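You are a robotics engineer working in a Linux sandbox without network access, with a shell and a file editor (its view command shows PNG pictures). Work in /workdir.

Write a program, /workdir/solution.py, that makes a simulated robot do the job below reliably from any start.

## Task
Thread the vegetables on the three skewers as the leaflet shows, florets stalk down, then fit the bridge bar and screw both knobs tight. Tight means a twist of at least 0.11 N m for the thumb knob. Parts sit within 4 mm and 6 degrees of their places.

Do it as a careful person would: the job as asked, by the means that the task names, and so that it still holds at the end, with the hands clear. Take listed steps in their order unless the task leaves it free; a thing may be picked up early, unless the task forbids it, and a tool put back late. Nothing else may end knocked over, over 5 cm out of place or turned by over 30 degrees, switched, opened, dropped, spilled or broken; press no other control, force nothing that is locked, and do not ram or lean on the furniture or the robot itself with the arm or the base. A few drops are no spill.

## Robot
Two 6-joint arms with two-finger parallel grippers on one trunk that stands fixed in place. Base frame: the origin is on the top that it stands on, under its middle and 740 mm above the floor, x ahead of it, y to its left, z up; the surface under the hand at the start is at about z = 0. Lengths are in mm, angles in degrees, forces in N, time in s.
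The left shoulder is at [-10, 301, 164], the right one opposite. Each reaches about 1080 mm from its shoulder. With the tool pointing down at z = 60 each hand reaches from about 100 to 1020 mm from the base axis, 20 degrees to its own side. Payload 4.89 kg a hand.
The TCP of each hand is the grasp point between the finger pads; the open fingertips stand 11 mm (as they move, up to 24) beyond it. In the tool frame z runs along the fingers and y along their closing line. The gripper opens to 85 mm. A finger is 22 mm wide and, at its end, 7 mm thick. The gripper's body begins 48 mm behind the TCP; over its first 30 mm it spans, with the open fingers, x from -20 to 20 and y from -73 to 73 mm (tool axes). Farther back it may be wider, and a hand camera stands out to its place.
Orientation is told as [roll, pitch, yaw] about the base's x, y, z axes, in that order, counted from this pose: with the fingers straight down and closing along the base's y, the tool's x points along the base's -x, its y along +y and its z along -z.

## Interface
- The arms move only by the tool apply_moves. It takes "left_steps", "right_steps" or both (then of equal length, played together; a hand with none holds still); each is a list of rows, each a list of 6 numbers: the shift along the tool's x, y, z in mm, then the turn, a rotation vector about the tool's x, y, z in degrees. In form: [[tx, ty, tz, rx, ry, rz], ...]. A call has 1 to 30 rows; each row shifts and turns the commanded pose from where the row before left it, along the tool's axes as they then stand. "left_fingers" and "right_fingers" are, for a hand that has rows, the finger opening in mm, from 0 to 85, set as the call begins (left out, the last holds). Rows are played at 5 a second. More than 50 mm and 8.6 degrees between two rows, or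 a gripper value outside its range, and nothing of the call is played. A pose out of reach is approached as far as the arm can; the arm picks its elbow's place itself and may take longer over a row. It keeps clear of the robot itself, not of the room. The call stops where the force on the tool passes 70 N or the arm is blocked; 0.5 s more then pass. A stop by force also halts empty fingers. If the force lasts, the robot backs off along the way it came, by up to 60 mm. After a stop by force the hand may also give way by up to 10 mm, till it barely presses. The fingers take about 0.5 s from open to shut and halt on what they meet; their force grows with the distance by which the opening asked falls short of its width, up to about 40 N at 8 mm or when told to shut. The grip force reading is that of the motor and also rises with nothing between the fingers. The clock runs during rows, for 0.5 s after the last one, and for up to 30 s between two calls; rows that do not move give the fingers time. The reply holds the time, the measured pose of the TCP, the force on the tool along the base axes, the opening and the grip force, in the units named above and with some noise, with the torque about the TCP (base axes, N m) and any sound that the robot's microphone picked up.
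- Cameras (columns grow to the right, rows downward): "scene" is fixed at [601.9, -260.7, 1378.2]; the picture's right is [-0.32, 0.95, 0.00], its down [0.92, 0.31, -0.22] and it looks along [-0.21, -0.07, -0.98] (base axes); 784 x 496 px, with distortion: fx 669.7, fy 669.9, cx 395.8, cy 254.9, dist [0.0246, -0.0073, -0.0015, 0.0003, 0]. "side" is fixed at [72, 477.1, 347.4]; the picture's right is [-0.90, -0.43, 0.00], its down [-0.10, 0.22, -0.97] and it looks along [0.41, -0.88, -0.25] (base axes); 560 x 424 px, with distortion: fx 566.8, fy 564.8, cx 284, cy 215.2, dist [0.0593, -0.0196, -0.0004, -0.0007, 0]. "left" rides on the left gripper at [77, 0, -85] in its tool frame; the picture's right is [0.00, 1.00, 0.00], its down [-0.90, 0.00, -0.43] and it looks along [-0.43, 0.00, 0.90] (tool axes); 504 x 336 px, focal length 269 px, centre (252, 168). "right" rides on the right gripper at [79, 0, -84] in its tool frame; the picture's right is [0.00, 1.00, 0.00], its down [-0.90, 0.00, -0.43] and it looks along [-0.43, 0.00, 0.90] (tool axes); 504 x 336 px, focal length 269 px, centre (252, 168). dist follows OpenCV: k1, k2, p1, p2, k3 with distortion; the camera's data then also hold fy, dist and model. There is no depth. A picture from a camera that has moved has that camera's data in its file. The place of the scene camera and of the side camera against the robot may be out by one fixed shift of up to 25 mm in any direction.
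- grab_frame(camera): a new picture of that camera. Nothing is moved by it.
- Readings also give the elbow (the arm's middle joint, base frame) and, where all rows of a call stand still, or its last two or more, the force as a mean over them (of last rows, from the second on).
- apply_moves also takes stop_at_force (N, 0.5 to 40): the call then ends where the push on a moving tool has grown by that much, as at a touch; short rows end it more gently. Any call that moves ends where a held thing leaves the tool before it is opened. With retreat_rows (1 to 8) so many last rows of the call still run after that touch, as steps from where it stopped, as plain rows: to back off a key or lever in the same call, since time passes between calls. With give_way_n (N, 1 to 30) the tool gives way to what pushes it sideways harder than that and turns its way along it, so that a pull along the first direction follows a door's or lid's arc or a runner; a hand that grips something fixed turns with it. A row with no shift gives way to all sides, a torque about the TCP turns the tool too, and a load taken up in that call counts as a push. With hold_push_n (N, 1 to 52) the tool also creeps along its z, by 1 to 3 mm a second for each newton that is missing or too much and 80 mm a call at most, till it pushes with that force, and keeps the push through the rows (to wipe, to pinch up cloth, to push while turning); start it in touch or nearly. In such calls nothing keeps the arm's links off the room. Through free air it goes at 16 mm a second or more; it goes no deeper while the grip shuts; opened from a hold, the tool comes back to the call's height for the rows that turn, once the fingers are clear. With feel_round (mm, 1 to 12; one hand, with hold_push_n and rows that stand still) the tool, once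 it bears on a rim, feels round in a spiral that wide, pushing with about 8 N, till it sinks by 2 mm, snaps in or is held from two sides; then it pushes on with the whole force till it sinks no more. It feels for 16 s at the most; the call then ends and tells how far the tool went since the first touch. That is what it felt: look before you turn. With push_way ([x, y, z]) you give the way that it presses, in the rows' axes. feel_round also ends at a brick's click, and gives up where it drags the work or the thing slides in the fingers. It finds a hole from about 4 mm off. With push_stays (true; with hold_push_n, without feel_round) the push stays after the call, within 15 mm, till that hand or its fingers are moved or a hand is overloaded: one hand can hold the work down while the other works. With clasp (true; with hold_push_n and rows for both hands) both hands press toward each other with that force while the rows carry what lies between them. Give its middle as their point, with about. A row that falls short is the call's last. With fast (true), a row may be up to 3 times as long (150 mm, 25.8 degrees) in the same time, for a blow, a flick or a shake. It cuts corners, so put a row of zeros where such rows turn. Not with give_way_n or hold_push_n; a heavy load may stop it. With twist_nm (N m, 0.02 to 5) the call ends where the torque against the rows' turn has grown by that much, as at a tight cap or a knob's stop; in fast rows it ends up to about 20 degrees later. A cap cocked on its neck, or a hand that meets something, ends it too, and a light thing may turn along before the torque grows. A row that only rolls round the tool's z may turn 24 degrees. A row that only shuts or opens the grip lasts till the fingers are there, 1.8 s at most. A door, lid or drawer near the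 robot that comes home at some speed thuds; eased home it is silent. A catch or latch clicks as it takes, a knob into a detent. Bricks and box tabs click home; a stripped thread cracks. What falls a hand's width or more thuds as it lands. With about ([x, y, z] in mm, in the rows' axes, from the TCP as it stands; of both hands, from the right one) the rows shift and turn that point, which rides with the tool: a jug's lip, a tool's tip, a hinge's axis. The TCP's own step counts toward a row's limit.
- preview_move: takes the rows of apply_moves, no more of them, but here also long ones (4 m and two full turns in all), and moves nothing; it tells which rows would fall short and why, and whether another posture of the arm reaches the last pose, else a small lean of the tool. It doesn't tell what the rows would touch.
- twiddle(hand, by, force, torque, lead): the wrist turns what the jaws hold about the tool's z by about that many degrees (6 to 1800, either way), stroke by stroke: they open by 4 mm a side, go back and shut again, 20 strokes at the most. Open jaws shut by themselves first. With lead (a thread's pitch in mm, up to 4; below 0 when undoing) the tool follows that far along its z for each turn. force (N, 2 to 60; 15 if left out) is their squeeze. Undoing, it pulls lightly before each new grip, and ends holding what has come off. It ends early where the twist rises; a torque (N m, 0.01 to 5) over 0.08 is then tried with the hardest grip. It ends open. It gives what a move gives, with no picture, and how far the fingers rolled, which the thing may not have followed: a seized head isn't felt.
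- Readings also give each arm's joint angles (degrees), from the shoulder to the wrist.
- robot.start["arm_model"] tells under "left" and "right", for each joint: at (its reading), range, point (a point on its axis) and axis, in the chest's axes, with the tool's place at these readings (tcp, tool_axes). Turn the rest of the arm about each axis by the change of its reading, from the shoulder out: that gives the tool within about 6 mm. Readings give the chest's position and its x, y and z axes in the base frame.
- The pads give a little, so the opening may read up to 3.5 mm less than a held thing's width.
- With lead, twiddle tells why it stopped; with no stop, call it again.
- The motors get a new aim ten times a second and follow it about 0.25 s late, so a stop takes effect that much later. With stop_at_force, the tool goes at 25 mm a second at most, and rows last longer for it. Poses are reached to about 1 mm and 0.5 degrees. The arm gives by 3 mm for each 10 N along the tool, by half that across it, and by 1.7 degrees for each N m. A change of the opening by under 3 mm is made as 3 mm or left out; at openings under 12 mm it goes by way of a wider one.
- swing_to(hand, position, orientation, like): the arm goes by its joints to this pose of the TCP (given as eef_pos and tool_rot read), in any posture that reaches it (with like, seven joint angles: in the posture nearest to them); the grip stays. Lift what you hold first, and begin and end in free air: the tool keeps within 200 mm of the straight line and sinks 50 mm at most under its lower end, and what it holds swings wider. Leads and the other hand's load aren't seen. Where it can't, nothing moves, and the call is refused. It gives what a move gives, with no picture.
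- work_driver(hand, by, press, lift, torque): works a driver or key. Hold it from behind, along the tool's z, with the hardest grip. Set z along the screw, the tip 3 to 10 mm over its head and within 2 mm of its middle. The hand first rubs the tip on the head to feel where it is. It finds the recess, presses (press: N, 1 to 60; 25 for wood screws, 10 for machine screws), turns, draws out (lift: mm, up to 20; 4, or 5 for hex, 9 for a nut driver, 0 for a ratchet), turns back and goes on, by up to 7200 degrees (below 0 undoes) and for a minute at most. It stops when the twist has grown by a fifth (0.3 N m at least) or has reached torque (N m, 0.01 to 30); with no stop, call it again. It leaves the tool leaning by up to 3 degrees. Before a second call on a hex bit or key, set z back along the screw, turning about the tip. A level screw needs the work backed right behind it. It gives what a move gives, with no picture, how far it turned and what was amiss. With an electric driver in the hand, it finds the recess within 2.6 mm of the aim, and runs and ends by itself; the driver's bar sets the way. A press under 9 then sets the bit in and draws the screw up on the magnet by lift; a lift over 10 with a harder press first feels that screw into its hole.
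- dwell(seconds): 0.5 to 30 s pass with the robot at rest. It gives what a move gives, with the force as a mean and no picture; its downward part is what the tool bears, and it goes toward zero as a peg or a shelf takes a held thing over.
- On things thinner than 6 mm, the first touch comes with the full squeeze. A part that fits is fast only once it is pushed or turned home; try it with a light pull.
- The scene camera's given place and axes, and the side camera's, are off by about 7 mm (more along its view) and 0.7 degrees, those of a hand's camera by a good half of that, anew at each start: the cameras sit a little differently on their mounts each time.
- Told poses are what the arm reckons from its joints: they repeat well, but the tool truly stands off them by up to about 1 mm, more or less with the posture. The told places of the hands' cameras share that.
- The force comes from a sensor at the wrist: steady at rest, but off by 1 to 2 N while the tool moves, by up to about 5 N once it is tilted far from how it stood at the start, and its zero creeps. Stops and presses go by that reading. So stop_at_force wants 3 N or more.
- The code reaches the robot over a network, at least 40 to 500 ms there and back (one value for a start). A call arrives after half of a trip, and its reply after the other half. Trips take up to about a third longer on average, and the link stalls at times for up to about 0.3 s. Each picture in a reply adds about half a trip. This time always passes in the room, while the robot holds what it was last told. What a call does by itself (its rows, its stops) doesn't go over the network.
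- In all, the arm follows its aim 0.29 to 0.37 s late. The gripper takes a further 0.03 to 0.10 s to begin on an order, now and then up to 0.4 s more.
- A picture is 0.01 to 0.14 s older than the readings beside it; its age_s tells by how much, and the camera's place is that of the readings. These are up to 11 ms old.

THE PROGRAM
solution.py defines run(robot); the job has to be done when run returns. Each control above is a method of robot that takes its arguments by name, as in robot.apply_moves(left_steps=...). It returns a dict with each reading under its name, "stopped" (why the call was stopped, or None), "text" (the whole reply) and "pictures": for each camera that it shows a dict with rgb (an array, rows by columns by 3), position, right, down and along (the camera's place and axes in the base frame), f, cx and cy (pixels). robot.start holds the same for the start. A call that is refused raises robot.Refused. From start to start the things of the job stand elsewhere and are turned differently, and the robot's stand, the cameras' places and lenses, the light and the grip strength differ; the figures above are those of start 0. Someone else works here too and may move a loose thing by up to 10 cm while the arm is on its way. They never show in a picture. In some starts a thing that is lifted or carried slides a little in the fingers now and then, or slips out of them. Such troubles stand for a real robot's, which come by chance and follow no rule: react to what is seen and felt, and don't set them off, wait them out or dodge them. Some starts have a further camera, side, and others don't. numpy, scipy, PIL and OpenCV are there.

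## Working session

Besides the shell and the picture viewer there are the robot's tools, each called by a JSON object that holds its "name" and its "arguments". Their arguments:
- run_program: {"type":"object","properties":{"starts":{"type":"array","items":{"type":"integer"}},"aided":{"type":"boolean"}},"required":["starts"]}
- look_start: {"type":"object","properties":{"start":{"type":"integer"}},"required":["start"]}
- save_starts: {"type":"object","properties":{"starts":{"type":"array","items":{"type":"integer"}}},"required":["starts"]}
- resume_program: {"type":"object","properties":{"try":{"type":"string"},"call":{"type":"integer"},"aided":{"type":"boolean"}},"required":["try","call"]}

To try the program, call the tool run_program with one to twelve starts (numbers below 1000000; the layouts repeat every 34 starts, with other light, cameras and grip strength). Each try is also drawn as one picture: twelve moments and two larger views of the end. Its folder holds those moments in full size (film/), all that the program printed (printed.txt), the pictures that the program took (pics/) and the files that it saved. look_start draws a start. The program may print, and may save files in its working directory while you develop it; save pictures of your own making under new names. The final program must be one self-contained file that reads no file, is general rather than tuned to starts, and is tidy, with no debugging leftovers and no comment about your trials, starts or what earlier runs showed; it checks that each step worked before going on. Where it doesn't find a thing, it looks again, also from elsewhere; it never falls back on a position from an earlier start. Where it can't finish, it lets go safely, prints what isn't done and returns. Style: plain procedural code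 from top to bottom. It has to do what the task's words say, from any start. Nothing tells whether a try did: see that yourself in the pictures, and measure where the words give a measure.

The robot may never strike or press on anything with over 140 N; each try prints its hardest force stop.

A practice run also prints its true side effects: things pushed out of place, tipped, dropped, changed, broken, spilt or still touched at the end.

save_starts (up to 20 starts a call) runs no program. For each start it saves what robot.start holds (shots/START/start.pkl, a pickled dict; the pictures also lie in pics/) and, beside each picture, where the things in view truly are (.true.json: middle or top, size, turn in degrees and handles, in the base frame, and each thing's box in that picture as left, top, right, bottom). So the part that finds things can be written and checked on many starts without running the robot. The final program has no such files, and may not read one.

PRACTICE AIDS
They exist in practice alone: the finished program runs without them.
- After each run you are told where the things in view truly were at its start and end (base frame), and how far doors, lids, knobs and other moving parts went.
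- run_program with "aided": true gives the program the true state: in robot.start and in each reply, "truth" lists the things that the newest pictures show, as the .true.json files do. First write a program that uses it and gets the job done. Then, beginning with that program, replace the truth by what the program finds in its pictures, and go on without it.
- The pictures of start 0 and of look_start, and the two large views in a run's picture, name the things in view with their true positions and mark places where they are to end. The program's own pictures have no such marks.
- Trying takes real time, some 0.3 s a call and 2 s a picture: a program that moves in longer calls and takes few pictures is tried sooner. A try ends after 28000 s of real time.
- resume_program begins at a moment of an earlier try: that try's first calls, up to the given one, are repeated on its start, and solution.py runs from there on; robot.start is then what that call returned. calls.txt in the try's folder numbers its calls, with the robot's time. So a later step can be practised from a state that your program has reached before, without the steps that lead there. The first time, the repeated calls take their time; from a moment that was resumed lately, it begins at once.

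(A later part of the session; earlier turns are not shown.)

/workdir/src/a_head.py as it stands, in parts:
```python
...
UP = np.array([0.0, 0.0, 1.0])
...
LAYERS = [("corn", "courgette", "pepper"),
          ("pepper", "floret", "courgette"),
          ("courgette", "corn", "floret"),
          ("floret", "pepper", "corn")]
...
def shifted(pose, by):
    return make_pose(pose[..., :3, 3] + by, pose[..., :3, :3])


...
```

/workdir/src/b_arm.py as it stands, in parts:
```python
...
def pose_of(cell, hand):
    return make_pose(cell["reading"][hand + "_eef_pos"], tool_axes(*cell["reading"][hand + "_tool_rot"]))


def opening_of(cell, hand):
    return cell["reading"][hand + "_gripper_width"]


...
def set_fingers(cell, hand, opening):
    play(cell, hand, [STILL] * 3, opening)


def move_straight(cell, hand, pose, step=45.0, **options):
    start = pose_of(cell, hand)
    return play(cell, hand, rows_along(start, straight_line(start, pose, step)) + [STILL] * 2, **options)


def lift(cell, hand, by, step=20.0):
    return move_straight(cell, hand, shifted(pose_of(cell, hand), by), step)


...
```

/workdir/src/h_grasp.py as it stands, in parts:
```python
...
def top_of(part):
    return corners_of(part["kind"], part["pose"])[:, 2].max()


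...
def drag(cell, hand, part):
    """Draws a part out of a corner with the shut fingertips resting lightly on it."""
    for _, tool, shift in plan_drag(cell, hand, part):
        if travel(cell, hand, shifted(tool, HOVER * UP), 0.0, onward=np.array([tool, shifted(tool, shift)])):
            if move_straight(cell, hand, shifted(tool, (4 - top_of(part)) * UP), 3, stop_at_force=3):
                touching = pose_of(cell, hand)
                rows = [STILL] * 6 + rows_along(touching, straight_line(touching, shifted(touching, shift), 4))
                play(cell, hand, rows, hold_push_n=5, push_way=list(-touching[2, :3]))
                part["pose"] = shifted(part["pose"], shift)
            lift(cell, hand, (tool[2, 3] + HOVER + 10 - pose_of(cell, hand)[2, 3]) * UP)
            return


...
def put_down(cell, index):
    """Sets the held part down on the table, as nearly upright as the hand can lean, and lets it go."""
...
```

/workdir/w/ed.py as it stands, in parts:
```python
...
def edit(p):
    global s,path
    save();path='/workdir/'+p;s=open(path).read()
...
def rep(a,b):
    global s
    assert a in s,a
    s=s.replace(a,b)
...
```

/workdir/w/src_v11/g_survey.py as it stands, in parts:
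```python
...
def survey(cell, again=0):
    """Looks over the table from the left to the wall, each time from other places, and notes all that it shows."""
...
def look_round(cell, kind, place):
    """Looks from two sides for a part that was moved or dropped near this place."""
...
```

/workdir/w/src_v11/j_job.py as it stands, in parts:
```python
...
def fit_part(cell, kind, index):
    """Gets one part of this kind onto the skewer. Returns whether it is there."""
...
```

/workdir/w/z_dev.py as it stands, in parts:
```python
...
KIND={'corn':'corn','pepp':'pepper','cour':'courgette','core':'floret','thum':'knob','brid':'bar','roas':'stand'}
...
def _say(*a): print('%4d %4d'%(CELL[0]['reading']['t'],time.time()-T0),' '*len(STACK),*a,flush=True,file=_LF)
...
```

```bash
cd /workdir && grep -E "===|NOT THERE|drag [lr]|take (left|right)|STOP \['(take|drag)|measure_part floret" runs/049_start64/log.txt | sed -n '/=== floret on 2/,$p' | cut -c1-140 | tail -50; for r in runs/04[0-2]_start64 runs/04[0-2]_start30; do [ -f $r/log.txt ] && { echo $r; grep -E "===|NOT THERE|drag [lr]|take (left|right)|STOP \['(take|drag)|measure_part floret" $r/log.txt | sed -n '/=== floret on 0/,/=== pepper on 1/p' | cut -c1-140; }; done
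```

```text
1546 1404    measure_part floret [ 157.5 -491.5   15. ] tilt 53.5 yaw 115.7 score 0.77 v[200, 201] err [-0.5  1.5 -2. ] true tilt 56 yaw 113
1554 1412     STOP ['drag'] [ 189.1 -516.2   91.1] w 0.0 18.3N F [1.7, -0.3, 1.1] 
1559 1415     STOP ['drag'] [ 170.5 -487.6   82.1] w 0.0 18.7N F [-0.3, 0.0, 3.7] 
1562 1418     STOP ['drag'] [ 171.  -487.1   58.1] w 0.0 18.5N F [-1.0, 0.3, 3.7] stopped in row 11 (right hand): the force on the tool chan
1568 1422     STOP ['drag'] [ 217.7 -421.4   55.7] w 0.0 18.6N F [-0.6, 0.2, 3.1] 
1570 1424     STOP ['drag'] [ 217.1 -421.4   92.1] w 0.0 18.7N F [-0.7, 0.5, 2.8] 
1570 1424    drag right to [ 202.6 -425.4   15. ]
1570 1424   take right FAILED [ 202.6 -425.4   15. ] tilt 53.5 yaw 115.7 w 0.0 18.7N F [-0.7, 0.5, 2.8]
1592 1441    measure_part floret [ 157.9 -492.3   16.1] tilt 54.8 yaw 111.9 score 0.72 v[204, 205] err [-0.1  0.7 -0.9] true tilt 56 yaw 113
1599 1449     STOP ['drag'] [ 222.1 -512.5  109.7] w 0.0 18.5N F [-0.2, 0.7, 2.9] 
1602 1451     STOP ['drag'] [ 172.1 -487.7   84.1] w 0.0 18.7N F [-0.1, 0.0, 3.1] 
1605 1453     STOP ['drag'] [ 172.1 -487.7   58.2] w 0.0 18.7N F [-0.3, 0.5, 3.8] stopped in row 11 (right hand): the force on the tool chan
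1611 1458     STOP ['drag'] [ 221.3 -425.    56.2] w 0.0 18.9N F [-0.8, 0.4, 3.9] 
1613 1459     STOP ['drag'] [ 221.4 -425.1   92.8] w 0.0 18.8N F [-0.2, 0.5, 3.1] 
1613 1459    drag right to [ 207.3 -429.4   16.1]
1613 1459   take right FAILED [ 207.3 -429.4   16.1] tilt 54.8 yaw 111.9 w 0.0 18.8N F [-0.2, 0.5, 3.1]
1630 1472    measure_part floret [ 158.  -491.9   16.3] tilt 53.2 yaw 107.9 score 0.74 v[208, 209] err [ 0.   1.1 -0.7] true tilt 56 yaw 113
1638 1479     STOP ['drag'] [ 228.8 -429.3   78.8] w 0.0 17.0N F [1.1, -0.3, 1.9] 
1642 1482     STOP ['drag'] [ 171.9 -487.    83.3] w 0.0 17.5N F [-0.2, 0.0, 3.5] 
1645 1484     STOP ['drag'] [ 171.3 -487.8   58.1] w 0.0 16.9N F [-0.3, 0.2, 3.5] stopped in row 11 (right hand): the force on the tool chan
1651 1488     STOP ['drag'] [ 223.9 -428.4   54.8] w 0.0 17.1N F [-0.6, 0.2, 3.6] 
1653 1489     STOP ['drag'] [ 224.3 -428.2   93.4] w 0.0 17.2N F [0.1, 0.2, 2.9] 
1653 1489    drag right to [ 211.6 -432.5   16.3]
1653 1489   take right FAILED [ 211.6 -432.5   16.3] tilt 53.2 yaw 107.9 w 0.0 17.2N F [0.1, 0.2, 2.9]
1670 1503    measure_part floret [ 157.8 -491.9   15.7] tilt 53.2 yaw 102.3 score 0.74 v[212, 213] err [-0.2  1.1 -1.3] true tilt 56 yaw 113
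1677 1511     STOP ['drag'] [ 229.4 -428.7   80.3] w 0.0 15.2N F [1.4, -0.5, 1.4] 
1681 1514     STOP ['drag'] [ 170.9 -487.7   82.9] w 0.0 15.2N F [0.2, 0.3, 3.6] 
1684 1516     STOP ['drag'] [ 171.6 -487.2   58. ] w 0.0 14.8N F [-0.5, 0.1, 3.7] stopped in row 11 (right hand): the force on the tool chan
1690 1520     STOP ['drag'] [ 231.  -433.3   55.7] w 0.0 14.8N F [-0.4, -0.3, 3.4] 
1692 1521     STOP ['drag'] [ 231.1 -433.    92.7] w 0.0 15.1N F [-0.3, 0.5, 3.3] 
1692 1521    drag right to [ 217.  -438.1   15.7]
1692 1521   take right FAILED [ 217.  -438.1   15.7] tilt 53.2 yaw 102.3 w 0.0 15.1N F [-0.3, 0.5, 3.3]
1711 1539    measure_part floret [ 158.  -491.9   15.8] tilt 54.8 yaw 119.1 score 0.73 v[216, 217] err [ 0.   1.1 -1.2] true tilt 56 yaw 113
1718 1546     STOP ['drag'] [ 213.1 -510.1  104.6] w 0.0 18.3N F [0.6, -0.2, 2.4] 
1721 1548     STOP ['drag'] [ 172.4 -488.3   83.5] w 0.0 18.4N F [0.3, 0.1, 4.1] 
1723 1550     STOP ['drag'] [ 171.6 -487.3   58.1] w 0.0 18.9N F [-0.4, 0.1, 3.7] stopped in row 11 (right hand): the force on the tool chan
1730 1555     STOP ['drag'] [ 241.1 -447.7   54.5] w 0.0 18.9N F [-0.7, -0.3, 3.6] 
1731 1556     STOP ['drag'] [ 240.4 -447.9   93.1] w 0.0 19.0N F [-0.1, 0.5, 3.0] 
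1731 1556    drag right to [ 227.9 -453.    15.8]
1731 1556   take right FAILED [ 227.9 -453.    15.8] tilt 54.8 yaw 119.1 w 0.0 19.0N F [-0.1, 0.5, 3.0]
1748 1569    measure_part floret [ 157.5 -491.6   15.5] tilt 53.7 yaw 119.8 score 0.77 v[220, 221] err [-0.5  1.4 -1.5] true tilt 56 yaw 113
1755 1576     STOP ['drag'] [ 188.9 -514.7   91.4] w 0.0 18.8N F [1.8, -0.3, 0.8] 
1760 1580     STOP ['drag'] [ 170.9 -488.    83. ] w 0.0 18.9N F [-0.1, 0.6, 3.7] 
1763 1582     STOP ['drag'] [ 170.8 -487.7   58.3] w 0.0 18.9N F [-0.3, 0.6, 4.6] stopped in row 11 (right hand): the force on the tool chan
1769 1586     STOP ['drag'] [ 241.3 -447.2   56.3] w 0.0 18.8N F [-1.1, 0.0, 3.3] 
1771 1587     STOP ['drag'] [ 241.  -447.1   92.5] w 0.0 18.8N F [-0.6, 0.3, 3.1] 
1771 1587    drag right to [ 227.  -451.8   15.5]
1771 1587   take right FAILED [ 227.  -451.8   15.5] tilt 53.7 yaw 119.8 w 0.0 18.8N F [-0.6, 0.3, 3.1]
1856 1646    measure_part floret [ 389.5 -251.8   14.2] tilt 66.4 yaw 54.0 score 0.48 v[236, 237] err [  0.5   8.2 -10.8] true tilt 55 yaw -
1856 1646   examine NOT THERE [ 392. -258.   16.]
runs/042_start64
 845  809  === floret on 0
 858  819    measure_part floret [ 142.2 -498.9   16. ] tilt 0.0 yaw 22.6 score 0.79 v[107, 108] err [0.2 1.1 0. ] true tilt 0 yaw 112.0
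 865  825     STOP ['drag'] [ 172.5 -513.3   91. ] w 0.0 18.7N F [1.6, -1.4, 1.6] 
 868  826     STOP ['drag'] [ 156.2 -498.4   80.5] w 0.0 18.4N F [0.3, -1.5, 3.8] 
 871  829     STOP ['drag'] [ 156.5 -498.8   50.8] w 0.0 18.8N F [0.3, -1.0, 3.6] stopped in row 13 (right hand): the force on the tool chan
 877  834     STOP ['drag'] [ 230.4 -467.5   48. ] w 0.0 18.1N F [-0.3, -1.4, 3.4] 
 879  835     STOP ['drag'] [ 230.1 -467.4   90.3] w 0.0 18.9N F [0.4, -1.3, 3.2] 
 879  835    drag right to [ 216.  -468.1   16. ]
 879  835   take right FAILED [ 216.  -468.1   16. ] tilt 0.0 yaw 22.6 w 0.0 18.9N F [0.4, -1.3, 3.2]
 894  849    measure_part floret [ 140.3 -500.3   16. ] tilt 0.0 yaw -21.7 score 0.72 v[111, 112] err [0.3 0.7 1. ] true tilt 0 yaw 113.0
 915  865   take right ok [-6.7  0.  24.9] askew -42.0 w 37.7 9.8N F [2.5, -1.9, 1.0]
1104 1118    measure_part floret [ 222.4 -115.4   16. ] tilt 0.0 yaw -1.5 score 0.69 v[120, 121] err [-0.6  0.6  1. ] true tilt 0 yaw -162.0
1127 1136   take right ok [ 0.2 -0.  15.1] askew 0.4 w 37.4 11.0N F [0.6, 0.0, 1.0]
1163 1185  === pepper on 1
```

```bash
cd /workdir && python3 - <<'EOF'
import glob,re
for f in sorted(glob.glob('runs/0[34]*/log.txt')):
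    L=open(f).read().split('\n')
    if '049' in f: continue
    for i,l in enumerate(L):
        if re.search(r' drag (left|right) to',l):
            S=[x for x in L[i-8:i] if "STOP ['drag']" in x]
            F=[re.search(r"\] \[(.*?)\] w .* F \[(.*?)\]",x).groups() for x in S[-4:]]
            before=[x for x in L[:i] if 'measure_part' in x and 'score 0.[6-9]'][-3:]
            tgt=l.split('to')[1]
            nxt=[x for x in L[i:] if re.search('take (left|right)',x)][1:2]
            print(f[5:-8],[(round(float(a.split()[2])),b.split(',')[2]) for a,b in F],tgt,nxt[0].split('take')[1][:40] if nxt else '')
EOF
```

```text
030_start1 []  [75.3 15.7  8.5]  right FAILED [74.9 16.   8.5] tilt 0.0 
030_start1 []  [74.9 16.   8.5]  right FAILED [75.2 16.3  8.5] tilt 0.0 
030_start1 []  [75.2 16.3  8.5]  left FAILED [75.2 15.8  8.5] tilt 0.0 y
030_start1 []  [75.2 15.8  8.5]  left FAILED [75.1 15.5  8.5] tilt 0.0 y
030_start1 []  [75.1 15.5  8.5]  right FAILED [74.9 16.1  8.5] tilt 0.0 
030_start1 []  [74.9 16.1  8.5] 
030_start10 [(43, ' 1.1')]  [ 202.8 -652.2    8.5]  right FAILED [ 202.8 -624.2    8.5] til
031_start1 []  [149.2  46.9   8.5]  left ok [ 3.5  0.  21.5] askew 29.8 w 2
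032_start23 []  [ 498.6 -192.9   11.1]  left FAILED [ 498.6 -193.    11.5] tilt
032_start23 [(48, ' 1.6'), (48, ' 2.3')]  [ 498.6 -193.    11.5]  left FAILED [ 498.6 -193.1   11.4] tilt
032_start23 [(48, ' 2.3'), (48, ' 1.8')]  [ 498.6 -193.1   11.4]  left FAILED [ 498.7 -193.1   11.5] tilt
032_start23 [(48, ' 1.8'), (48, ' 1.7')]  [ 498.7 -193.1   11.5]  left FAILED [ 498.9 -193.4   11.1] tilt
032_start23 [(48, ' 1.7'), (48, ' 2.3')]  [ 498.9 -193.4   11.1]  left FAILED [ 475.8 -193.2    5. ] tilt
032_start23 [(48, ' 2.3'), (34, ' 1.9')]  [ 475.8 -193.2    5. ]  right ok [-0.5  0.  22.1] askew -0.1 w 
033_start23 []  [ 498.4 -192.7   11.6]  left FAILED [ 475.9 -192.6    5. ] tilt
033_start23 [(48, ' 2.7'), (35, ' 1.7')]  [ 475.9 -192.6    5. ]  right ok [ 0.2  0.  21.9] askew -0.2 w 
034_start1 []  [135.7  68.2   8.5]  right ok [-0.4 -0.  18.4] askew -0.3 w 
036_start23 []  [ 498.5 -192.7   11.6]  left FAILED [ 498.6 -193.2   11.4] tilt
036_start23 [(48, ' 1.9'), (48, ' 2.7')]  [ 498.6 -193.2   11.4]  left FAILED [ 475.3 -192.6    5. ] tilt
036_start23 [(48, ' 2.7'), (34, ' 1.5')]  [ 475.3 -192.6    5. ]  right ok [-0.2  0.  20.9] askew 0.1 w 2
037_start20 []  [ 128.  -501.1    6. ]  right FAILED [ 127.9 -501.1    6. ] til
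037_start20 []  [ 123.1 -499.3    9.5]  right ok [ 0.   0.  19.5] askew 0.0 w 3
037_start22 []  [ 453.2 -109.7    6. ]  right FAILED [ 452.2 -108.4    5. ] til
038_start20 []  [ 127. -500.    6.] 
039_start20 []  [ 127.7 -501.5    6.8]  left FAILED [ 124.9 -501.9    8. ] tilt
039_start20 []  [ 124.9 -501.9    8. ]  right FAILED [ 127.6 -500.9    6. ] til
040_start20 [(57, ' 2.0'), (32, ' 2.7'), (28, ' 1.9'), (68, ' 1.4')]  [ 165.8 -525.4    6. ]  right FAILED [ 165.9 -524.4    6. ] til
040_start20 [(58, ' 1.3'), (32, ' 3.4'), (29, ' 2.1'), (67, ' 1.8')]  [ 165.9 -524.4    6. ]  right FAILED [ 165.7 -524.3    6. ] til
040_start20 [(61, ' -0.2'), (34, ' 0.8'), (27, ' 0.2'), (70, ' -0.8')]  [ 165.7 -524.3    6. ]  right ok [-5.6  0.  24.8] askew -42.2 w
042_start64 [(58, ' 0.6'), (32, ' 1.7'), (32, ' 5.5'), (66, ' -0.5')]  [ 557.8 -507.1    6. ]  right FAILED [ 525.3 -528.4    6. ] til
042_start64 [(64, ' 0.8'), (36, ' 0.7'), (35, ' 4.9'), (73, ' -0.6')]  [ 525.3 -528.4    6. ]  right FAILED [ 507.4 -565.8    6. ] til
042_start64 [(64, ' 1.5'), (36, ' 1.2'), (36, ' 4.2'), (71, ' 0.4')]  [ 507.4 -565.8    6. ]  right ok [ 5.1  0.  25.1] askew 41.9 w 
042_start64 [(80, ' 3.8'), (51, ' 3.6'), (48, ' 3.4'), (90, ' 3.2')]  [ 216.  -468.1   16. ]  right ok [-6.7  0.  24.9] askew -42.0 w
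```

```bash
cd /workdir/w && cat > e1.py <<'EOF'
from ed import *
edit('src/h_grasp.py')
rep('''            if move_straight(cell, hand, shifted(tool, (4 - top_of(part)) * UP), 3, stop_at_force=3):
''','''            push = max(2.0, 5.0 + cell["reading"][hand + "_wrist_force"][2])
            if move_straight(cell, hand, shifted(tool, (4 - top_of(part)) * UP), 3, stop_at_force=3):
''')
rep('hold_push_n=5,','hold_push_n=push,')
rep('''    """Draws a part out of a corner with the shut fingertips resting lightly on it."""''','''    """Draws a part out of a corner with the shut fingertips resting on it, 5 N over what is read in free air."""''')
EOF
python3 e1.py; cat > x_tray.py <<'EOF'


_enter=enter
X=dict(drop=False,n=0)
def enter(cell,index,spin,lowest,pecks):
    if X['drop']:
        X['drop']=False;hand=cell['hold']['hand'];d=X['dice']
        by=cell['stand'][:3,:3]@np.array([[1,d.choice([-1,1]),-1][index]*d.uniform(18,30),d.choice([-1,1])*d.uniform(10,22),-10])
        lift(cell,hand,by);set_fingers(cell,hand,opening_of(cell,hand)+15);_say('DROPPED',by);return False
    return _enter(cell,index,spin,lowest,pecks)
_fetch=fetch
def fetch(cell,part,index):
    X['n']+=1
    if X['n']>9: raise SystemExit('gave up')
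    return _fetch(cell,part,index)
def _hard(cell,kind,place):
    for n in range(7):
        c=[p for p in cell['parts'] if p['kind']==kind and np.linalg.norm(p['pose'][:2,3]-place)<110]
        if not c: print('lost',kind);return
        p=min(c,key=lambda p:np.linalg.norm(p['pose'][:2,3]-place));X['n']=0
        if fetch(cell,p,0):
            print('got',kind,place,n+1);put_down(cell,0);cell['hold']=None;cell['set down by']=[]
            look_round(cell,kind,pose_of(cell,cell['hand'])[:3,3]);return
    print('not got',kind,place)
def do_job(cell):
    if not survey(cell,0): return
    X['dice']=np.random.default_rng(int(abs(cell['stand'][1,3])*10))
    for t in LOG['truth']:
        k=KIND.get(t['name'][:4])
        for kind,place in (('floret',(142,-500)),('pepper',(603,-509)),('floret',(605,-474)),('floret',(546,-387)),('floret',(596,-373))):
            if k==kind and np.linalg.norm(np.subtract(t['centre'][:2],place))<8: _hard(cell,kind,place)
    try:
        for number,layer in enumerate(LAYERS):
            for index,kind in enumerate(layer):
                X.update(n=0,drop=number>=1);cell['set down by']=[]
                ok=fit_part(cell,kind,index);print(kind,index,ok,X['n'])
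                if not ok or cell['reading']['t']>1700: return
                cell['stacks'][index].append(kind)
    except SystemExit as e: print(e,LOG['job'])
EOF
cd ..; awk 'length>120' src/*.py; sh w/build.sh w/x_tray.py
```

```text
1939 solution.py
```

{"name": "run_program", "arguments": {"starts": [0,47,64,22,52,49], "aided": true}}

```text
start 0: the program crashed; ended at 507 s after 296 calls; force stops 0; side effects: none; picture: runs/054_start0/film.png
truly, at the start (base frame, mm): roasting stand middle [353.0, -418.0, 62.0], turned -101.0 degrees; corn cob round middle [191.0, -154.0, 11.0], turned -45.0 degrees; pepper square middle [163.0, -565.0, 6.0], turned -178.0 degrees; courgette round middle [185.0, -373.0, 10.0], turned 91.0 degrees; cored floret middle [197.0, -740.0, 16.0], turned -20.0 degrees; courgette round middle [186.0, -502.0, 10.0], turned 117.0 degrees; cored floret middle [423.0, -723.0, 24.0], turned -89.0 degrees; corn cob round middle [559.0, -155.0, 11.0], turned 48.0 degrees; pepper square middle [154.0, -639.0, 6.0], turned -85.0 degrees; pepper square middle [331.0, -638.0, 14.0], turned 167.0 degrees; courgette round middle [424.0, -185.0, 18.0], turned 10.0 degrees; cored floret middle [487.0, -698.0, 24.0], turned 1.0 degrees; corn cob round middle [423.0, -38.0, 11.0], turned 71.0 degrees; bridge bar middle [480.0, -443.0, 5.0], turned -94.0 degrees; thumb knob middle [160.0, -322.0, 9.0], turned 91.0 degrees; thumb knob middle [248.0, -325.0, 9.0], turned -152.0 degrees
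truly, at the end (base frame, mm): roasting stand middle [353.0, -418.0, 62.0], turned -101.0 degrees; corn cob round middle [191.0, -154.0, 11.0], turned -45.0 degrees; pepper square middle [329.0, -86.0, 6.0], turned -151.0 degrees; courgette round middle [354.0, -418.0, 26.0], turned 165.0 degrees; cored floret middle [197.0, -740.0, 16.0], turned -20.0 degrees; courgette round middle [186.0, -502.0, 10.0], turned 117.0 degrees; cored floret middle [423.0, -723.0, 24.0], turned -89.0 degrees; corn cob round middle [365.0, -352.0, 27.0], turned 130.0 degrees; pepper square middle [366.0, -352.0, 44.0], turned -98.0 degrees; pepper square middle [341.0, -483.0, 22.0], turned 79.0 degrees; courgette round middle [424.0, -185.0, 18.0], turned 10.0 degrees; cored floret middle [332.0, -376.0, 24.0], turned -75.0 degrees; corn cob round middle [423.0, -38.0, 11.0], turned 71.0 degrees; bridge bar middle [480.0, -443.0, 5.0], turned -95.0 degrees; thumb knob middle [160.0, -322.0, 9.0], turned 91.0 degrees; thumb knob middle [248.0, -325.0, 9.0], turned -152.0 degrees
corn 0 True 1
courgette 1 True 1
pepper 2 True 1
pepper 0 True 3
real 421 s cpu 38 s
Traceback (most recent call last):
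  File "solution.py", line 1896, in run
    try: _run(robot)
         ~~~~^^^^^^^
  File "solution.py", line 1801, in run
    do_job(cell)
    ~~~~~~^^^^^^
  File "solution.py", line 1936, in do_job
    ok=fit_part(cell,kind,index);print(kind,index,ok,X['n'])
  File "solution.py", line 1836, in g
    try: r=f(*a,**k)
           ~^^^^^^^^
  File "solution.py", line 1757, in fit_part
    if part is not None and fetch(cell, part, index):
                            ~~~~~^^^^^^^^^^^^^^^^^^^
  File "solution.py", line 1915, in fetch
    return _fetch(cell,part,index)
  File "solution.py", line 1730, in fetch
    if views and take(cell, hand, part, index, views):
                 ~~~~^^^^^^^^^^^^^^^^^^^^^^^^^^^^^^^^
  File "solution.py", line 1836, in g
    try: r=f(*a,**k)
           ~^^^^^^^^
  File "solution.py", line 1383, in take
    kind, plans = part["kind"], plan_grasps(cell, hand, part["kind"], part["pose"], index, views)
                                ~~~~~~~~~~~^^^^^^^^^^^^^^^^^^^^^^^^^^^^^^^^^^^^^^^^^^^^^^^^^^^^^^
  File "solution.py", line 1211, in plan_grasps
    total += 2.5 * np.sum(~open_to_view(views, points), axis=1)
                           ~~~~~~~~~~~~^^^^^^^^^^^^^^^
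  File "solution.py", line 1145, in open_to_view
    return ((seen_as(views, points, "wood") & (z > 1.5)) | (seen_as(views, points, "white") & (z > BOARD_TOP + 1.5))
             ~~~~~~~^^^^^^^^^^^^^^^^^^^^^^^
  File "solution.py", line 806, in seen_as
    shares = [sample(view["maps"][material] * view["free"], project(view, points)) for view in views]
              ~~~~~~^^^^^^^^^^^^^^^^^^^^^^^^^^^^^^^^^^^^^^^^^^^^^^^^^^^^^^^^^^^^^^
  File "solution.py", line 461, in sample
    values = cv2.remap(np.asarray(image, np.float32), where, None, cv2.INTER_LINEAR)
cv2.error: OpenCV(4.12.0) /io/opencv/modules/imgproc/src/imgwarp.cpp:1713: error: (-215:Assertion failed) dst.cols < SHRT_MAX && dst.rows < SHRT_MAX && src.cols < SHRT_MAX && src.rows < SHRT_MAX in function 'remap'

start 47: the program ran to its end; ended at 934 s after 537 calls; force stops 0; side effects: none; picture: runs/054_start47/film.png
truly, at the start (base frame, mm): roasting stand middle [368.0, -540.0, 62.0], turned -90.0 degrees; corn cob round middle [184.0, -210.0, 17.0], turned 146.0 degrees; pepper square middle [147.0, -608.0, 6.0], turned 156.0 degrees; courgette round middle [223.0, -358.0, 18.0], turned -135.0 degrees; cored floret middle [389.0, -762.0, 24.0], turned -84.0 degrees; courgette round middle [218.0, -290.0, 18.0], turned -122.0 degrees; cored floret middle [100.0, -779.0, 16.0], turned -80.0 degrees; corn cob round middle [527.0, -260.0, 11.0], turned 2.0 degrees; pepper square middle [269.0, -567.0, 6.0], turned 19.0 degrees; pepper square middle [222.0, -662.0, 6.0], turned 12.0 degrees; courgette round middle [469.0, -413.0, 10.0], turned -66.0 degrees; cored floret middle [489.0, -810.0, 24.0], turned 147.0 degrees; corn cob round middle [327.0, -379.0, 16.0], turned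 -176.0 degrees; bridge bar middle [468.0, -565.0, 5.0], turned -87.0 degrees; thumb knob middle [231.0, -488.0, 9.0], turned -54.0 degrees; thumb knob middle [210.0, -789.0, 9.0], turned 179.0 degrees
truly, at the end (base frame, mm): roasting stand middle [379.0, -532.0, 62.0], turned -95.0 degrees; corn cob round middle [185.0, -210.0, 17.0], turned 146.0 degrees; pepper square middle [300.0, -539.0, 18.0], turned 107.0 degrees; courgette round middle [223.0, -358.0, 18.0], turned -135.0 degrees; cored floret middle [408.0, -510.0, 25.0], turned -147.0 degrees; courgette round middle [218.0, -290.0, 18.0], turned -122.0 degrees; cored floret middle [100.0, -779.0, 16.0], turned -80.0 degrees; corn cob round middle [385.0, -467.0, 27.0], turned -116.0 degrees; pepper square middle [372.0, -598.0, 22.0], turned 86.0 degrees; pepper square middle [386.0, -467.0, 44.0], turned 120.0 degrees; courgette round middle [378.0, -533.0, 26.0], turned -151.0 degrees; cored floret middle [489.0, -810.0, 24.0], turned 147.0 degrees; corn cob round middle [334.0, -389.0, 11.0], turned -171.0 degrees; bridge bar middle [468.0, -565.0, 5.0], turned -87.0 degrees; thumb knob middle [231.0, -488.0, 9.0], turned -54.0 degrees; thumb knob middle [210.0, -789.0, 9.0], turned 179.0 degrees
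corn 0 True 2
courgette 1 True 1
pepper 2 True 1
pepper 0 True 2
gave up ('floret', 1)
Not done: floret in layer 2 of the middle skewer, courgette in layer 2 of the right skewer, courgette in layer 3 of the left skewer, corn in layer 3 of the middle skewer, floret in layer 3 of the right skewer, floret in layer 4 of the left skewer, pepper in layer 4 of the middle skewer, corn in layer 4 of the right skewer, bridge bar, left knob, right knob
real 814 s cpu 114 s

start 64: the program ran to its end; ended at 1245 s after 701 calls; force stops 0; side effects: none; picture: runs/054_start64/film.png
truly, at the start (base frame, mm): roasting stand middle [372.0, -226.0, 62.0], turned -89.0 degrees; corn cob round middle [164.0, -179.0, 11.0], turned -101.0 degrees; pepper square middle [550.0, -582.0, 6.0], turned 126.0 degrees; courgette round middle [375.0, 117.0, 10.0], turned 27.0 degrees; cored floret middle [371.0, -365.0, 17.0], turned -65.0 degrees; courgette round middle [236.0, 106.0, 10.0], turned -146.0 degrees; cored floret middle [479.0, -347.0, 16.0], turned -131.0 degrees; corn cob round middle [231.0, -188.0, 11.0], turned 2.0 degrees; pepper square middle [198.0, -273.0, 6.0], turned -166.0 degrees; pepper square middle [603.0, -509.0, 6.0], turned 89.0 degrees; courgette round middle [493.0, -162.0, 10.0], turned -72.0 degrees; cored floret middle [142.0, -500.0, 16.0], turned 112.0 degrees; corn cob round middle [136.0, -64.0, 11.0], turned -77.0 degrees; bridge bar middle [466.0, -218.0, 5.0], turned -84.0 degrees; thumb knob middle [259.0, -300.0, 9.0], turned -132.0 degrees; thumb knob middle [261.0, -237.0, 9.0], turned 84.0 degrees
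truly, at the end (base frame, mm): roasting stand middle [372.0, -226.0, 62.0], turned -89.0 degrees; corn cob round middle [164.0, -179.0, 11.0], turned -101.0 degrees; pepper square middle [550.0, -582.0, 6.0], turned 126.0 degrees; courgette round middle [347.0, -253.0, 28.0], turned -22.0 degrees; cored floret middle [371.0, -226.0, 52.0], turned -145.0 degrees; courgette round middle [373.0, -293.0, 38.0], turned 128.0 degrees; cored floret middle [403.0, -259.0, 28.0], turned 66.0 degrees; corn cob round middle [372.0, -161.0, 27.0], turned -93.0 degrees; pepper square middle [373.0, -293.0, 22.0], turned 90.0 degrees; pepper square middle [372.0, -161.0, 44.0], turned 180.0 degrees; courgette round middle [372.0, -227.0, 26.0], turned -169.0 degrees; cored floret middle [197.0, -475.0, 16.0], turned 138.0 degrees; corn cob round middle [136.0, -64.0, 11.0], turned -77.0 degrees; bridge bar middle [466.0, -218.0, 5.0], turned -84.0 degrees; thumb knob middle [259.0, -300.0, 9.0], turned -132.0 degrees; thumb knob middle [261.0, -237.0, 9.0], turned 84.0 degrees
got pepper (603, -509) 2
got floret (142, -500) 4
corn 0 True 1
courgette 1 True 1
pepper 2 True 1
pepper 0 True 2
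floret 1 True 2
courgette 2 True 2
gave up ('courgette', 0)
Not done: courgette in layer 3 of the left skewer, corn in layer 3 of the middle skewer, floret in layer 3 of the right skewer, floret in layer 4 of the left skewer, pepper in layer 4 of the middle skewer, corn in layer 4 of the right skewer, bridge bar, left knob, right knob
real 1017 s cpu 122 s

start 22: the program crashed; ended at 624 s after 364 calls; force stops 0; side effects: none; picture: runs/054_start22/film.png
truly, at the start (base frame, mm): roasting stand middle [374.0, -152.0, 62.0], turned -90.0 degrees; corn cob round middle [274.0, -7.0, 11.0], turned 49.0 degrees; pepper square middle [190.0, -150.0, 6.0], turned -66.0 degrees; courgette round middle [339.0, 82.0, 18.0], turned 5.0 degrees; cored floret middle [202.0, -289.0, 16.0], turned -61.0 degrees; courgette round middle [475.0, -235.0, 10.0], turned -106.0 degrees; cored floret middle [388.0, -374.0, 24.0], turned 122.0 degrees; corn cob round middle [406.0, 187.0, 19.0], turned 84.0 degrees; pepper square middle [373.0, -478.0, 6.0], turned 87.0 degrees; pepper square middle [197.0, -357.0, 6.0], turned 132.0 degrees; courgette round middle [284.0, -110.0, 10.0], turned 99.0 degrees; cored floret middle [546.0, -387.0, 16.0], turned 62.0 degrees; corn cob round middle [153.0, 14.0, 11.0], turned 9.0 degrees; bridge bar middle [452.0, -110.0, 5.0], turned -91.0 degrees; thumb knob middle [153.0, -225.0, 9.0], turned -162.0 degrees; thumb knob middle [254.0, -165.0, 9.0], turned -96.0 degrees
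truly, at the end (base frame, mm): roasting stand middle [374.0, -152.0, 62.0], turned -90.0 degrees; corn cob round middle [375.0, -86.0, 27.0], turned -44.0 degrees; pepper square middle [375.0, -219.0, 22.0], turned -172.0 degrees; courgette round middle [373.0, -218.0, 38.0], turned 66.0 degrees; cored floret middle [202.0, -289.0, 16.0], turned -61.0 degrees; courgette round middle [337.0, -242.0, 28.0], turned -28.0 degrees; cored floret middle [374.0, -153.0, 52.0], turned 39.0 degrees; corn cob round middle [406.0, 187.0, 19.0], turned 84.0 degrees; pepper square middle [373.0, -478.0, 6.0], turned 87.0 degrees; pepper square middle [374.0, -85.0, 44.0], turned -3.0 degrees; courgette round middle [375.0, -151.0, 26.0], turned 10.0 degrees; cored floret middle [348.0, -179.0, 26.0], turned -27.0 degrees; corn cob round middle [153.0, 14.0, 11.0], turned 9.0 degrees; bridge bar middle [452.0, -110.0, 5.0], turned -91.0 degrees; thumb knob middle [153.0, -225.0, 9.0], turned -162.0 degrees; thumb knob middle [254.0, -165.0, 9.0], turned -96.0 degrees
got floret (546, -387) 1
corn 0 True 1
courgette 1 True 1
pepper 2 True 1
pepper 0 True 2
floret 1 True 3
courgette 2 True 2
real 562 s cpu 67 s
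Traceback (most recent call last):
  File "solution.py", line 1896, in run
    try: _run(robot)
         ~~~~^^^^^^^
  File "solution.py", line 1801, in run
    do_job(cell)
    ~~~~~~^^^^^^
  File "solution.py", line 1936, in do_job
    ok=fit_part(cell,kind,index);print(kind,index,ok,X['n'])
  File "solution.py", line 1836, in g
    try: r=f(*a,**k)
           ~^^^^^^^^
  File "solution.py", line 1757, in fit_part
    if part is not None and fetch(cell, part, index):
                            ~~~~~^^^^^^^^^^^^^^^^^^^
  File "solution.py", line 1915, in fetch
    return _fetch(cell,part,index)
  File "solution.py", line 1730, in fetch
    if views and take(cell, hand, part, index, views):
                 ~~~~^^^^^^^^^^^^^^^^^^^^^^^^^^^^^^^^
  File "solution.py", line 1836, in g
    try: r=f(*a,**k)
           ~^^^^^^^^
  File "solution.py", line 1383, in take
    kind, plans = part["kind"], plan_grasps(cell, hand, part["kind"], part["pose"], index, views)
                                ~~~~~~~~~~~^^^^^^^^^^^^^^^^^^^^^^^^^^^^^^^^^^^^^^^^^^^^^^^^^^^^^^
  File "solution.py", line 1211, in plan_grasps
    total += 2.5 * np.sum(~open_to_view(views, points), axis=1)
                           ~~~~~~~~~~~~^^^^^^^^^^^^^^^
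  File "solution.py", line 1145, in open_to_view
    return ((seen_as(views, points, "wood") & (z > 1.5)) | (seen_as(views, points, "white") & (z > BOARD_TOP + 1.5))
             ~~~~~~~^^^^^^^^^^^^^^^^^^^^^^^
  File "solution.py", line 806, in seen_as
    shares = [sample(view["maps"][material] * view["free"], project(view, points)) for view in views]
              ~~~~~~^^^^^^^^^^^^^^^^^^^^^^^^^^^^^^^^^^^^^^^^^^^^^^^^^^^^^^^^^^^^^^
  File "solution.py", line 461, in sample
    values = cv2.remap(np.asarray(image, np.float32), where, None, cv2.INTER_LINEAR)
cv2.error: OpenCV(4.12.0) /io/opencv/modules/imgproc/src/imgwarp.cpp:1713: error: (-215:Assertion failed) dst.cols < SHRT_MAX && dst.rows < SHRT_MAX && src.cols < SHRT_MAX && src.rows < SHRT_MAX in function 'remap'

start 52: the program crashed; ended at 764 s after 408 calls; force stops 0; side effects: none; picture: runs/054_start52/film.png
truly, at the start (base frame, mm): roasting stand middle [368.0, -240.0, 62.0], turned -90.0 degrees; corn cob round middle [587.0, 80.0, 11.0], turned -25.0 degrees; pepper square middle [177.0, -521.0, 6.0], turned -33.0 degrees; courgette round middle [243.0, -62.0, 15.0], turned -65.0 degrees; cored floret middle [264.0, -401.0, 24.0], turned -78.0 degrees; courgette round middle [470.0, -164.0, 10.0], turned -155.0 degrees; cored floret middle [502.0, -553.0, 16.0], turned 58.0 degrees; corn cob round middle [306.0, -8.0, 19.0], turned -93.0 degrees; pepper square middle [370.0, -582.0, 6.0], turned -137.0 degrees; pepper square middle [194.0, -418.0, 6.0], turned -66.0 degrees; courgette round middle [200.0, 27.0, 10.0], turned 102.0 degrees; cored floret middle [281.0, -518.0, 24.0], turned -146.0 degrees; corn cob round middle [394.0, 116.0, 11.0], turned -166.0 degrees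; bridge bar middle [210.0, -218.0, 5.0], turned -81.0 degrees; thumb knob middle [489.0, -342.0, 9.0], turned 152.0 degrees; thumb knob middle [265.0, -158.0, 9.0], turned 102.0 degrees
truly, at the end (base frame, mm): roasting stand middle [368.0, -240.0, 62.0], turned -90.0 degrees; corn cob round middle [587.0, 80.0, 11.0], turned -25.0 degrees; pepper square middle [321.0, 116.0, 6.0], turned -55.0 degrees; courgette round middle [402.0, -281.0, 24.0], turned -133.0 degrees; cored floret middle [349.0, -272.0, 27.0], turned 142.0 degrees; courgette round middle [368.0, -239.0, 26.0], turned -79.0 degrees; cored floret middle [502.0, -553.0, 16.0], turned 58.0 degrees; corn cob round middle [368.0, -173.0, 27.0], turned 17.0 degrees; pepper square middle [367.0, -175.0, 44.0], turned -90.0 degrees; pepper square middle [369.0, -307.0, 22.0], turned 91.0 degrees; courgette round middle [200.0, 27.0, 10.0], turned 102.0 degrees; cored floret middle [368.0, -239.0, 52.0], turned 105.0 degrees; corn cob round middle [394.0, 116.0, 11.0], turned -166.0 degrees; bridge bar middle [210.0, -218.0, 5.0], turned -81.0 degrees; thumb knob middle [489.0, -342.0, 9.0], turned 152.0 degrees; thumb knob middle [265.0, -158.0, 9.0], turned 102.0 degrees
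corn 0 True 1
courgette 1 True 2
pepper 2 True 2
pepper 0 True 3
floret 1 True 2
real 613 s cpu 53 s
Traceback (most recent call last):
  File "solution.py", line 1896, in run
    try: _run(robot)
         ~~~~^^^^^^^
  File "solution.py", line 1801, in run
    do_job(cell)
    ~~~~~~^^^^^^
  File "solution.py", line 1936, in do_job
    ok=fit_part(cell,kind,index);print(kind,index,ok,X['n'])
  File "solution.py", line 1836, in g
    try: r=f(*a,**k)
           ~^^^^^^^^
  File "solution.py", line 1757, in fit_part
    if part is not None and fetch(cell, part, index):
                            ~~~~~^^^^^^^^^^^^^^^^^^^
  File "solution.py", line 1915, in fetch
    return _fetch(cell,part,index)
  File "solution.py", line 1730, in fetch
    if views and take(cell, hand, part, index, views):
                 ~~~~^^^^^^^^^^^^^^^^^^^^^^^^^^^^^^^^
  File "solution.py", line 1836, in g
    try: r=f(*a,**k)
           ~^^^^^^^^
  File "solution.py", line 1383, in take
    kind, plans = part["kind"], plan_grasps(cell, hand, part["kind"], part["pose"], index, views)
                                ~~~~~~~~~~~^^^^^^^^^^^^^^^^^^^^^^^^^^^^^^^^^^^^^^^^^^^^^^^^^^^^^^
  File "solution.py", line 1211, in plan_grasps
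    total += 2.5 * np.sum(~open_to_view(views, points), axis=1)
                           ~~~~~~~~~~~~^^^^^^^^^^^^^^^
  File "solution.py", line 1145, in open_to_view
    return ((seen_as(views, points, "wood") & (z > 1.5)) | (seen_as(views, points, "white") & (z > BOARD_TOP + 1.5))
             ~~~~~~~^^^^^^^^^^^^^^^^^^^^^^^
  File "solution.py", line 806, in seen_as
    shares = [sample(view["maps"][material] * view["free"], project(view, points)) for view in views]
              ~~~~~~^^^^^^^^^^^^^^^^^^^^^^^^^^^^^^^^^^^^^^^^^^^^^^^^^^^^^^^^^^^^^^
  File "solution.py", line 461, in sample
    values = cv2.remap(np.asarray(image, np.float32), where, None, cv2.INTER_LINEAR)
cv2.error: OpenCV(4.12.0) /io/opencv/modules/imgproc/src/imgwarp.cpp:1713: error: (-215:Assertion failed) dst.cols < SHRT_MAX && dst.rows < SHRT_MAX && src.cols < SHRT_MAX && src.rows < SHRT_MAX in function 'remap'

start 49: the program crashed; ended at 556 s after 355 calls; force stops 0; side effects: none; picture: runs/054_start49/film.png
truly, at the start (base frame, mm): roasting stand middle [331.0, -119.0, 62.0], turned -90.0 degrees; corn cob round middle [333.0, 106.0, 19.0], turned 141.0 degrees; pepper square middle [207.0, -36.0, 6.0], turned -175.0 degrees; courgette round middle [168.0, 155.0, 10.0], turned 63.0 degrees; cored floret middle [420.0, -352.0, 24.0], turned 134.0 degrees; courgette round middle [347.0, 228.0, 10.0], turned 163.0 degrees; cored floret middle [302.0, -308.0, 24.0], turned -35.0 degrees; corn cob round middle [419.0, 244.0, 11.0], turned -170.0 degrees; pepper square middle [199.0, -134.0, 6.0], turned 36.0 degrees; pepper square middle [161.0, -344.0, 6.0], turned -80.0 degrees; courgette round middle [501.0, 56.0, 15.0], turned 84.0 degrees; cored floret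 middle [605.0, -474.0, 16.0], turned 129.0 degrees; corn cob round middle [482.0, 178.0, 15.0], turned 91.0 degrees; bridge bar middle [447.0, -160.0, 5.0], turned -78.0 degrees; thumb knob middle [250.0, 248.0, 9.0], turned 24.0 degrees; thumb knob middle [172.0, 26.0, 9.0], turned -169.0 degrees
truly, at the end (base frame, mm): roasting stand middle [331.0, -119.0, 62.0], turned -90.0 degrees; corn cob round middle [331.0, -52.0, 27.0], turned 47.0 degrees; pepper square middle [330.0, -52.0, 44.0], turned -86.0 degrees; courgette round middle [297.0, -169.0, 24.0], turned 178.0 degrees; cored floret middle [420.0, -352.0, 24.0], turned 134.0 degrees; courgette round middle [347.0, 228.0, 10.0], turned 163.0 degrees; cored floret middle [350.0, -88.0, 25.0], turned 58.0 degrees; corn cob round middle [419.0, 244.0, 11.0], turned -170.0 degrees; pepper square middle [331.0, -187.0, 22.0], turned 75.0 degrees; pepper square middle [161.0, -344.0, 6.0], turned -80.0 degrees; courgette round middle [330.0, -119.0, 26.0], turned 171.0 degrees; cored floret middle [331.0, -118.0, 52.0], turned 60.0 degrees; corn cob round middle [482.0, 178.0, 15.0], turned 91.0 degrees; bridge bar middle [447.0, -160.0, 5.0], turned -78.0 degrees; thumb knob middle [250.0, 248.0, 9.0], turned 24.0 degrees; thumb knob middle [172.0, 26.0, 9.0], turned -169.0 degrees
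got floret (605, -474) 1
corn 0 True 1
courgette 1 True 1
pepper 2 True 1
pepper 0 True 2
floret 1 True 2
real 483 s cpu 49 s
Traceback (most recent call last):
  File "solution.py", line 1896, in run
    try: _run(robot)
         ~~~~^^^^^^^
  File "solution.py", line 1801, in run
    do_job(cell)
    ~~~~~~^^^^^^
  File "solution.py", line 1936, in do_job
    ok=fit_part(cell,kind,index);print(kind,index,ok,X['n'])
  File "solution.py", line 1836, in g
    try: r=f(*a,**k)
           ~^^^^^^^^
  File "solution.py", line 1757, in fit_part
    if part is not None and fetch(cell, part, index):
                            ~~~~~^^^^^^^^^^^^^^^^^^^
  File "solution.py", line 1915, in fetch
    return _fetch(cell,part,index)
  File "solution.py", line 1730, in fetch
    if views and take(cell, hand, part, index, views):
                 ~~~~^^^^^^^^^^^^^^^^^^^^^^^^^^^^^^^^
  File "solution.py", line 1836, in g
    try: r=f(*a,**k)
           ~^^^^^^^^
  File "solution.py", line 1383, in take
    kind, plans = part["kind"], plan_grasps(cell, hand, part["kind"], part["pose"], index, views)
                                ~~~~~~~~~~~^^^^^^^^^^^^^^^^^^^^^^^^^^^^^^^^^^^^^^^^^^^^^^^^^^^^^^
  File "solution.py", line 1211, in plan_grasps
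    total += 2.5 * np.sum(~open_to_view(views, points), axis=1)
                           ~~~~~~~~~~~~^^^^^^^^^^^^^^^
  File "solution.py", line 1145, in open_to_view
    return ((seen_as(views, points, "wood") & (z > 1.5)) | (seen_as(views, points, "white") & (z > BOARD_TOP + 1.5))
             ~~~~~~~^^^^^^^^^^^^^^^^^^^^^^^
  File "solution.py", line 806, in seen_as
    shares = [sample(view["maps"][material] * view["free"], project(view, points)) for view in views]
              ~~~~~~^^^^^^^^^^^^^^^^^^^^^^^^^^^^^^^^^^^^^^^^^^^^^^^^^^^^^^^^^^^^^^
  File "solution.py", line 461, in sample
    values = cv2.remap(np.asarray(image, np.float32), where, None, cv2.INTER_LINEAR)
cv2.error: OpenCV(4.12.0) /io/opencv/modules/imgproc/src/imgwarp.cpp:1713: error: (-215:Assertion failed) dst.cols < SHRT_MAX && dst.rows < SHRT_MAX && src.cols < SHRT_MAX && src.rows < SHRT_MAX in function 'remap'
```

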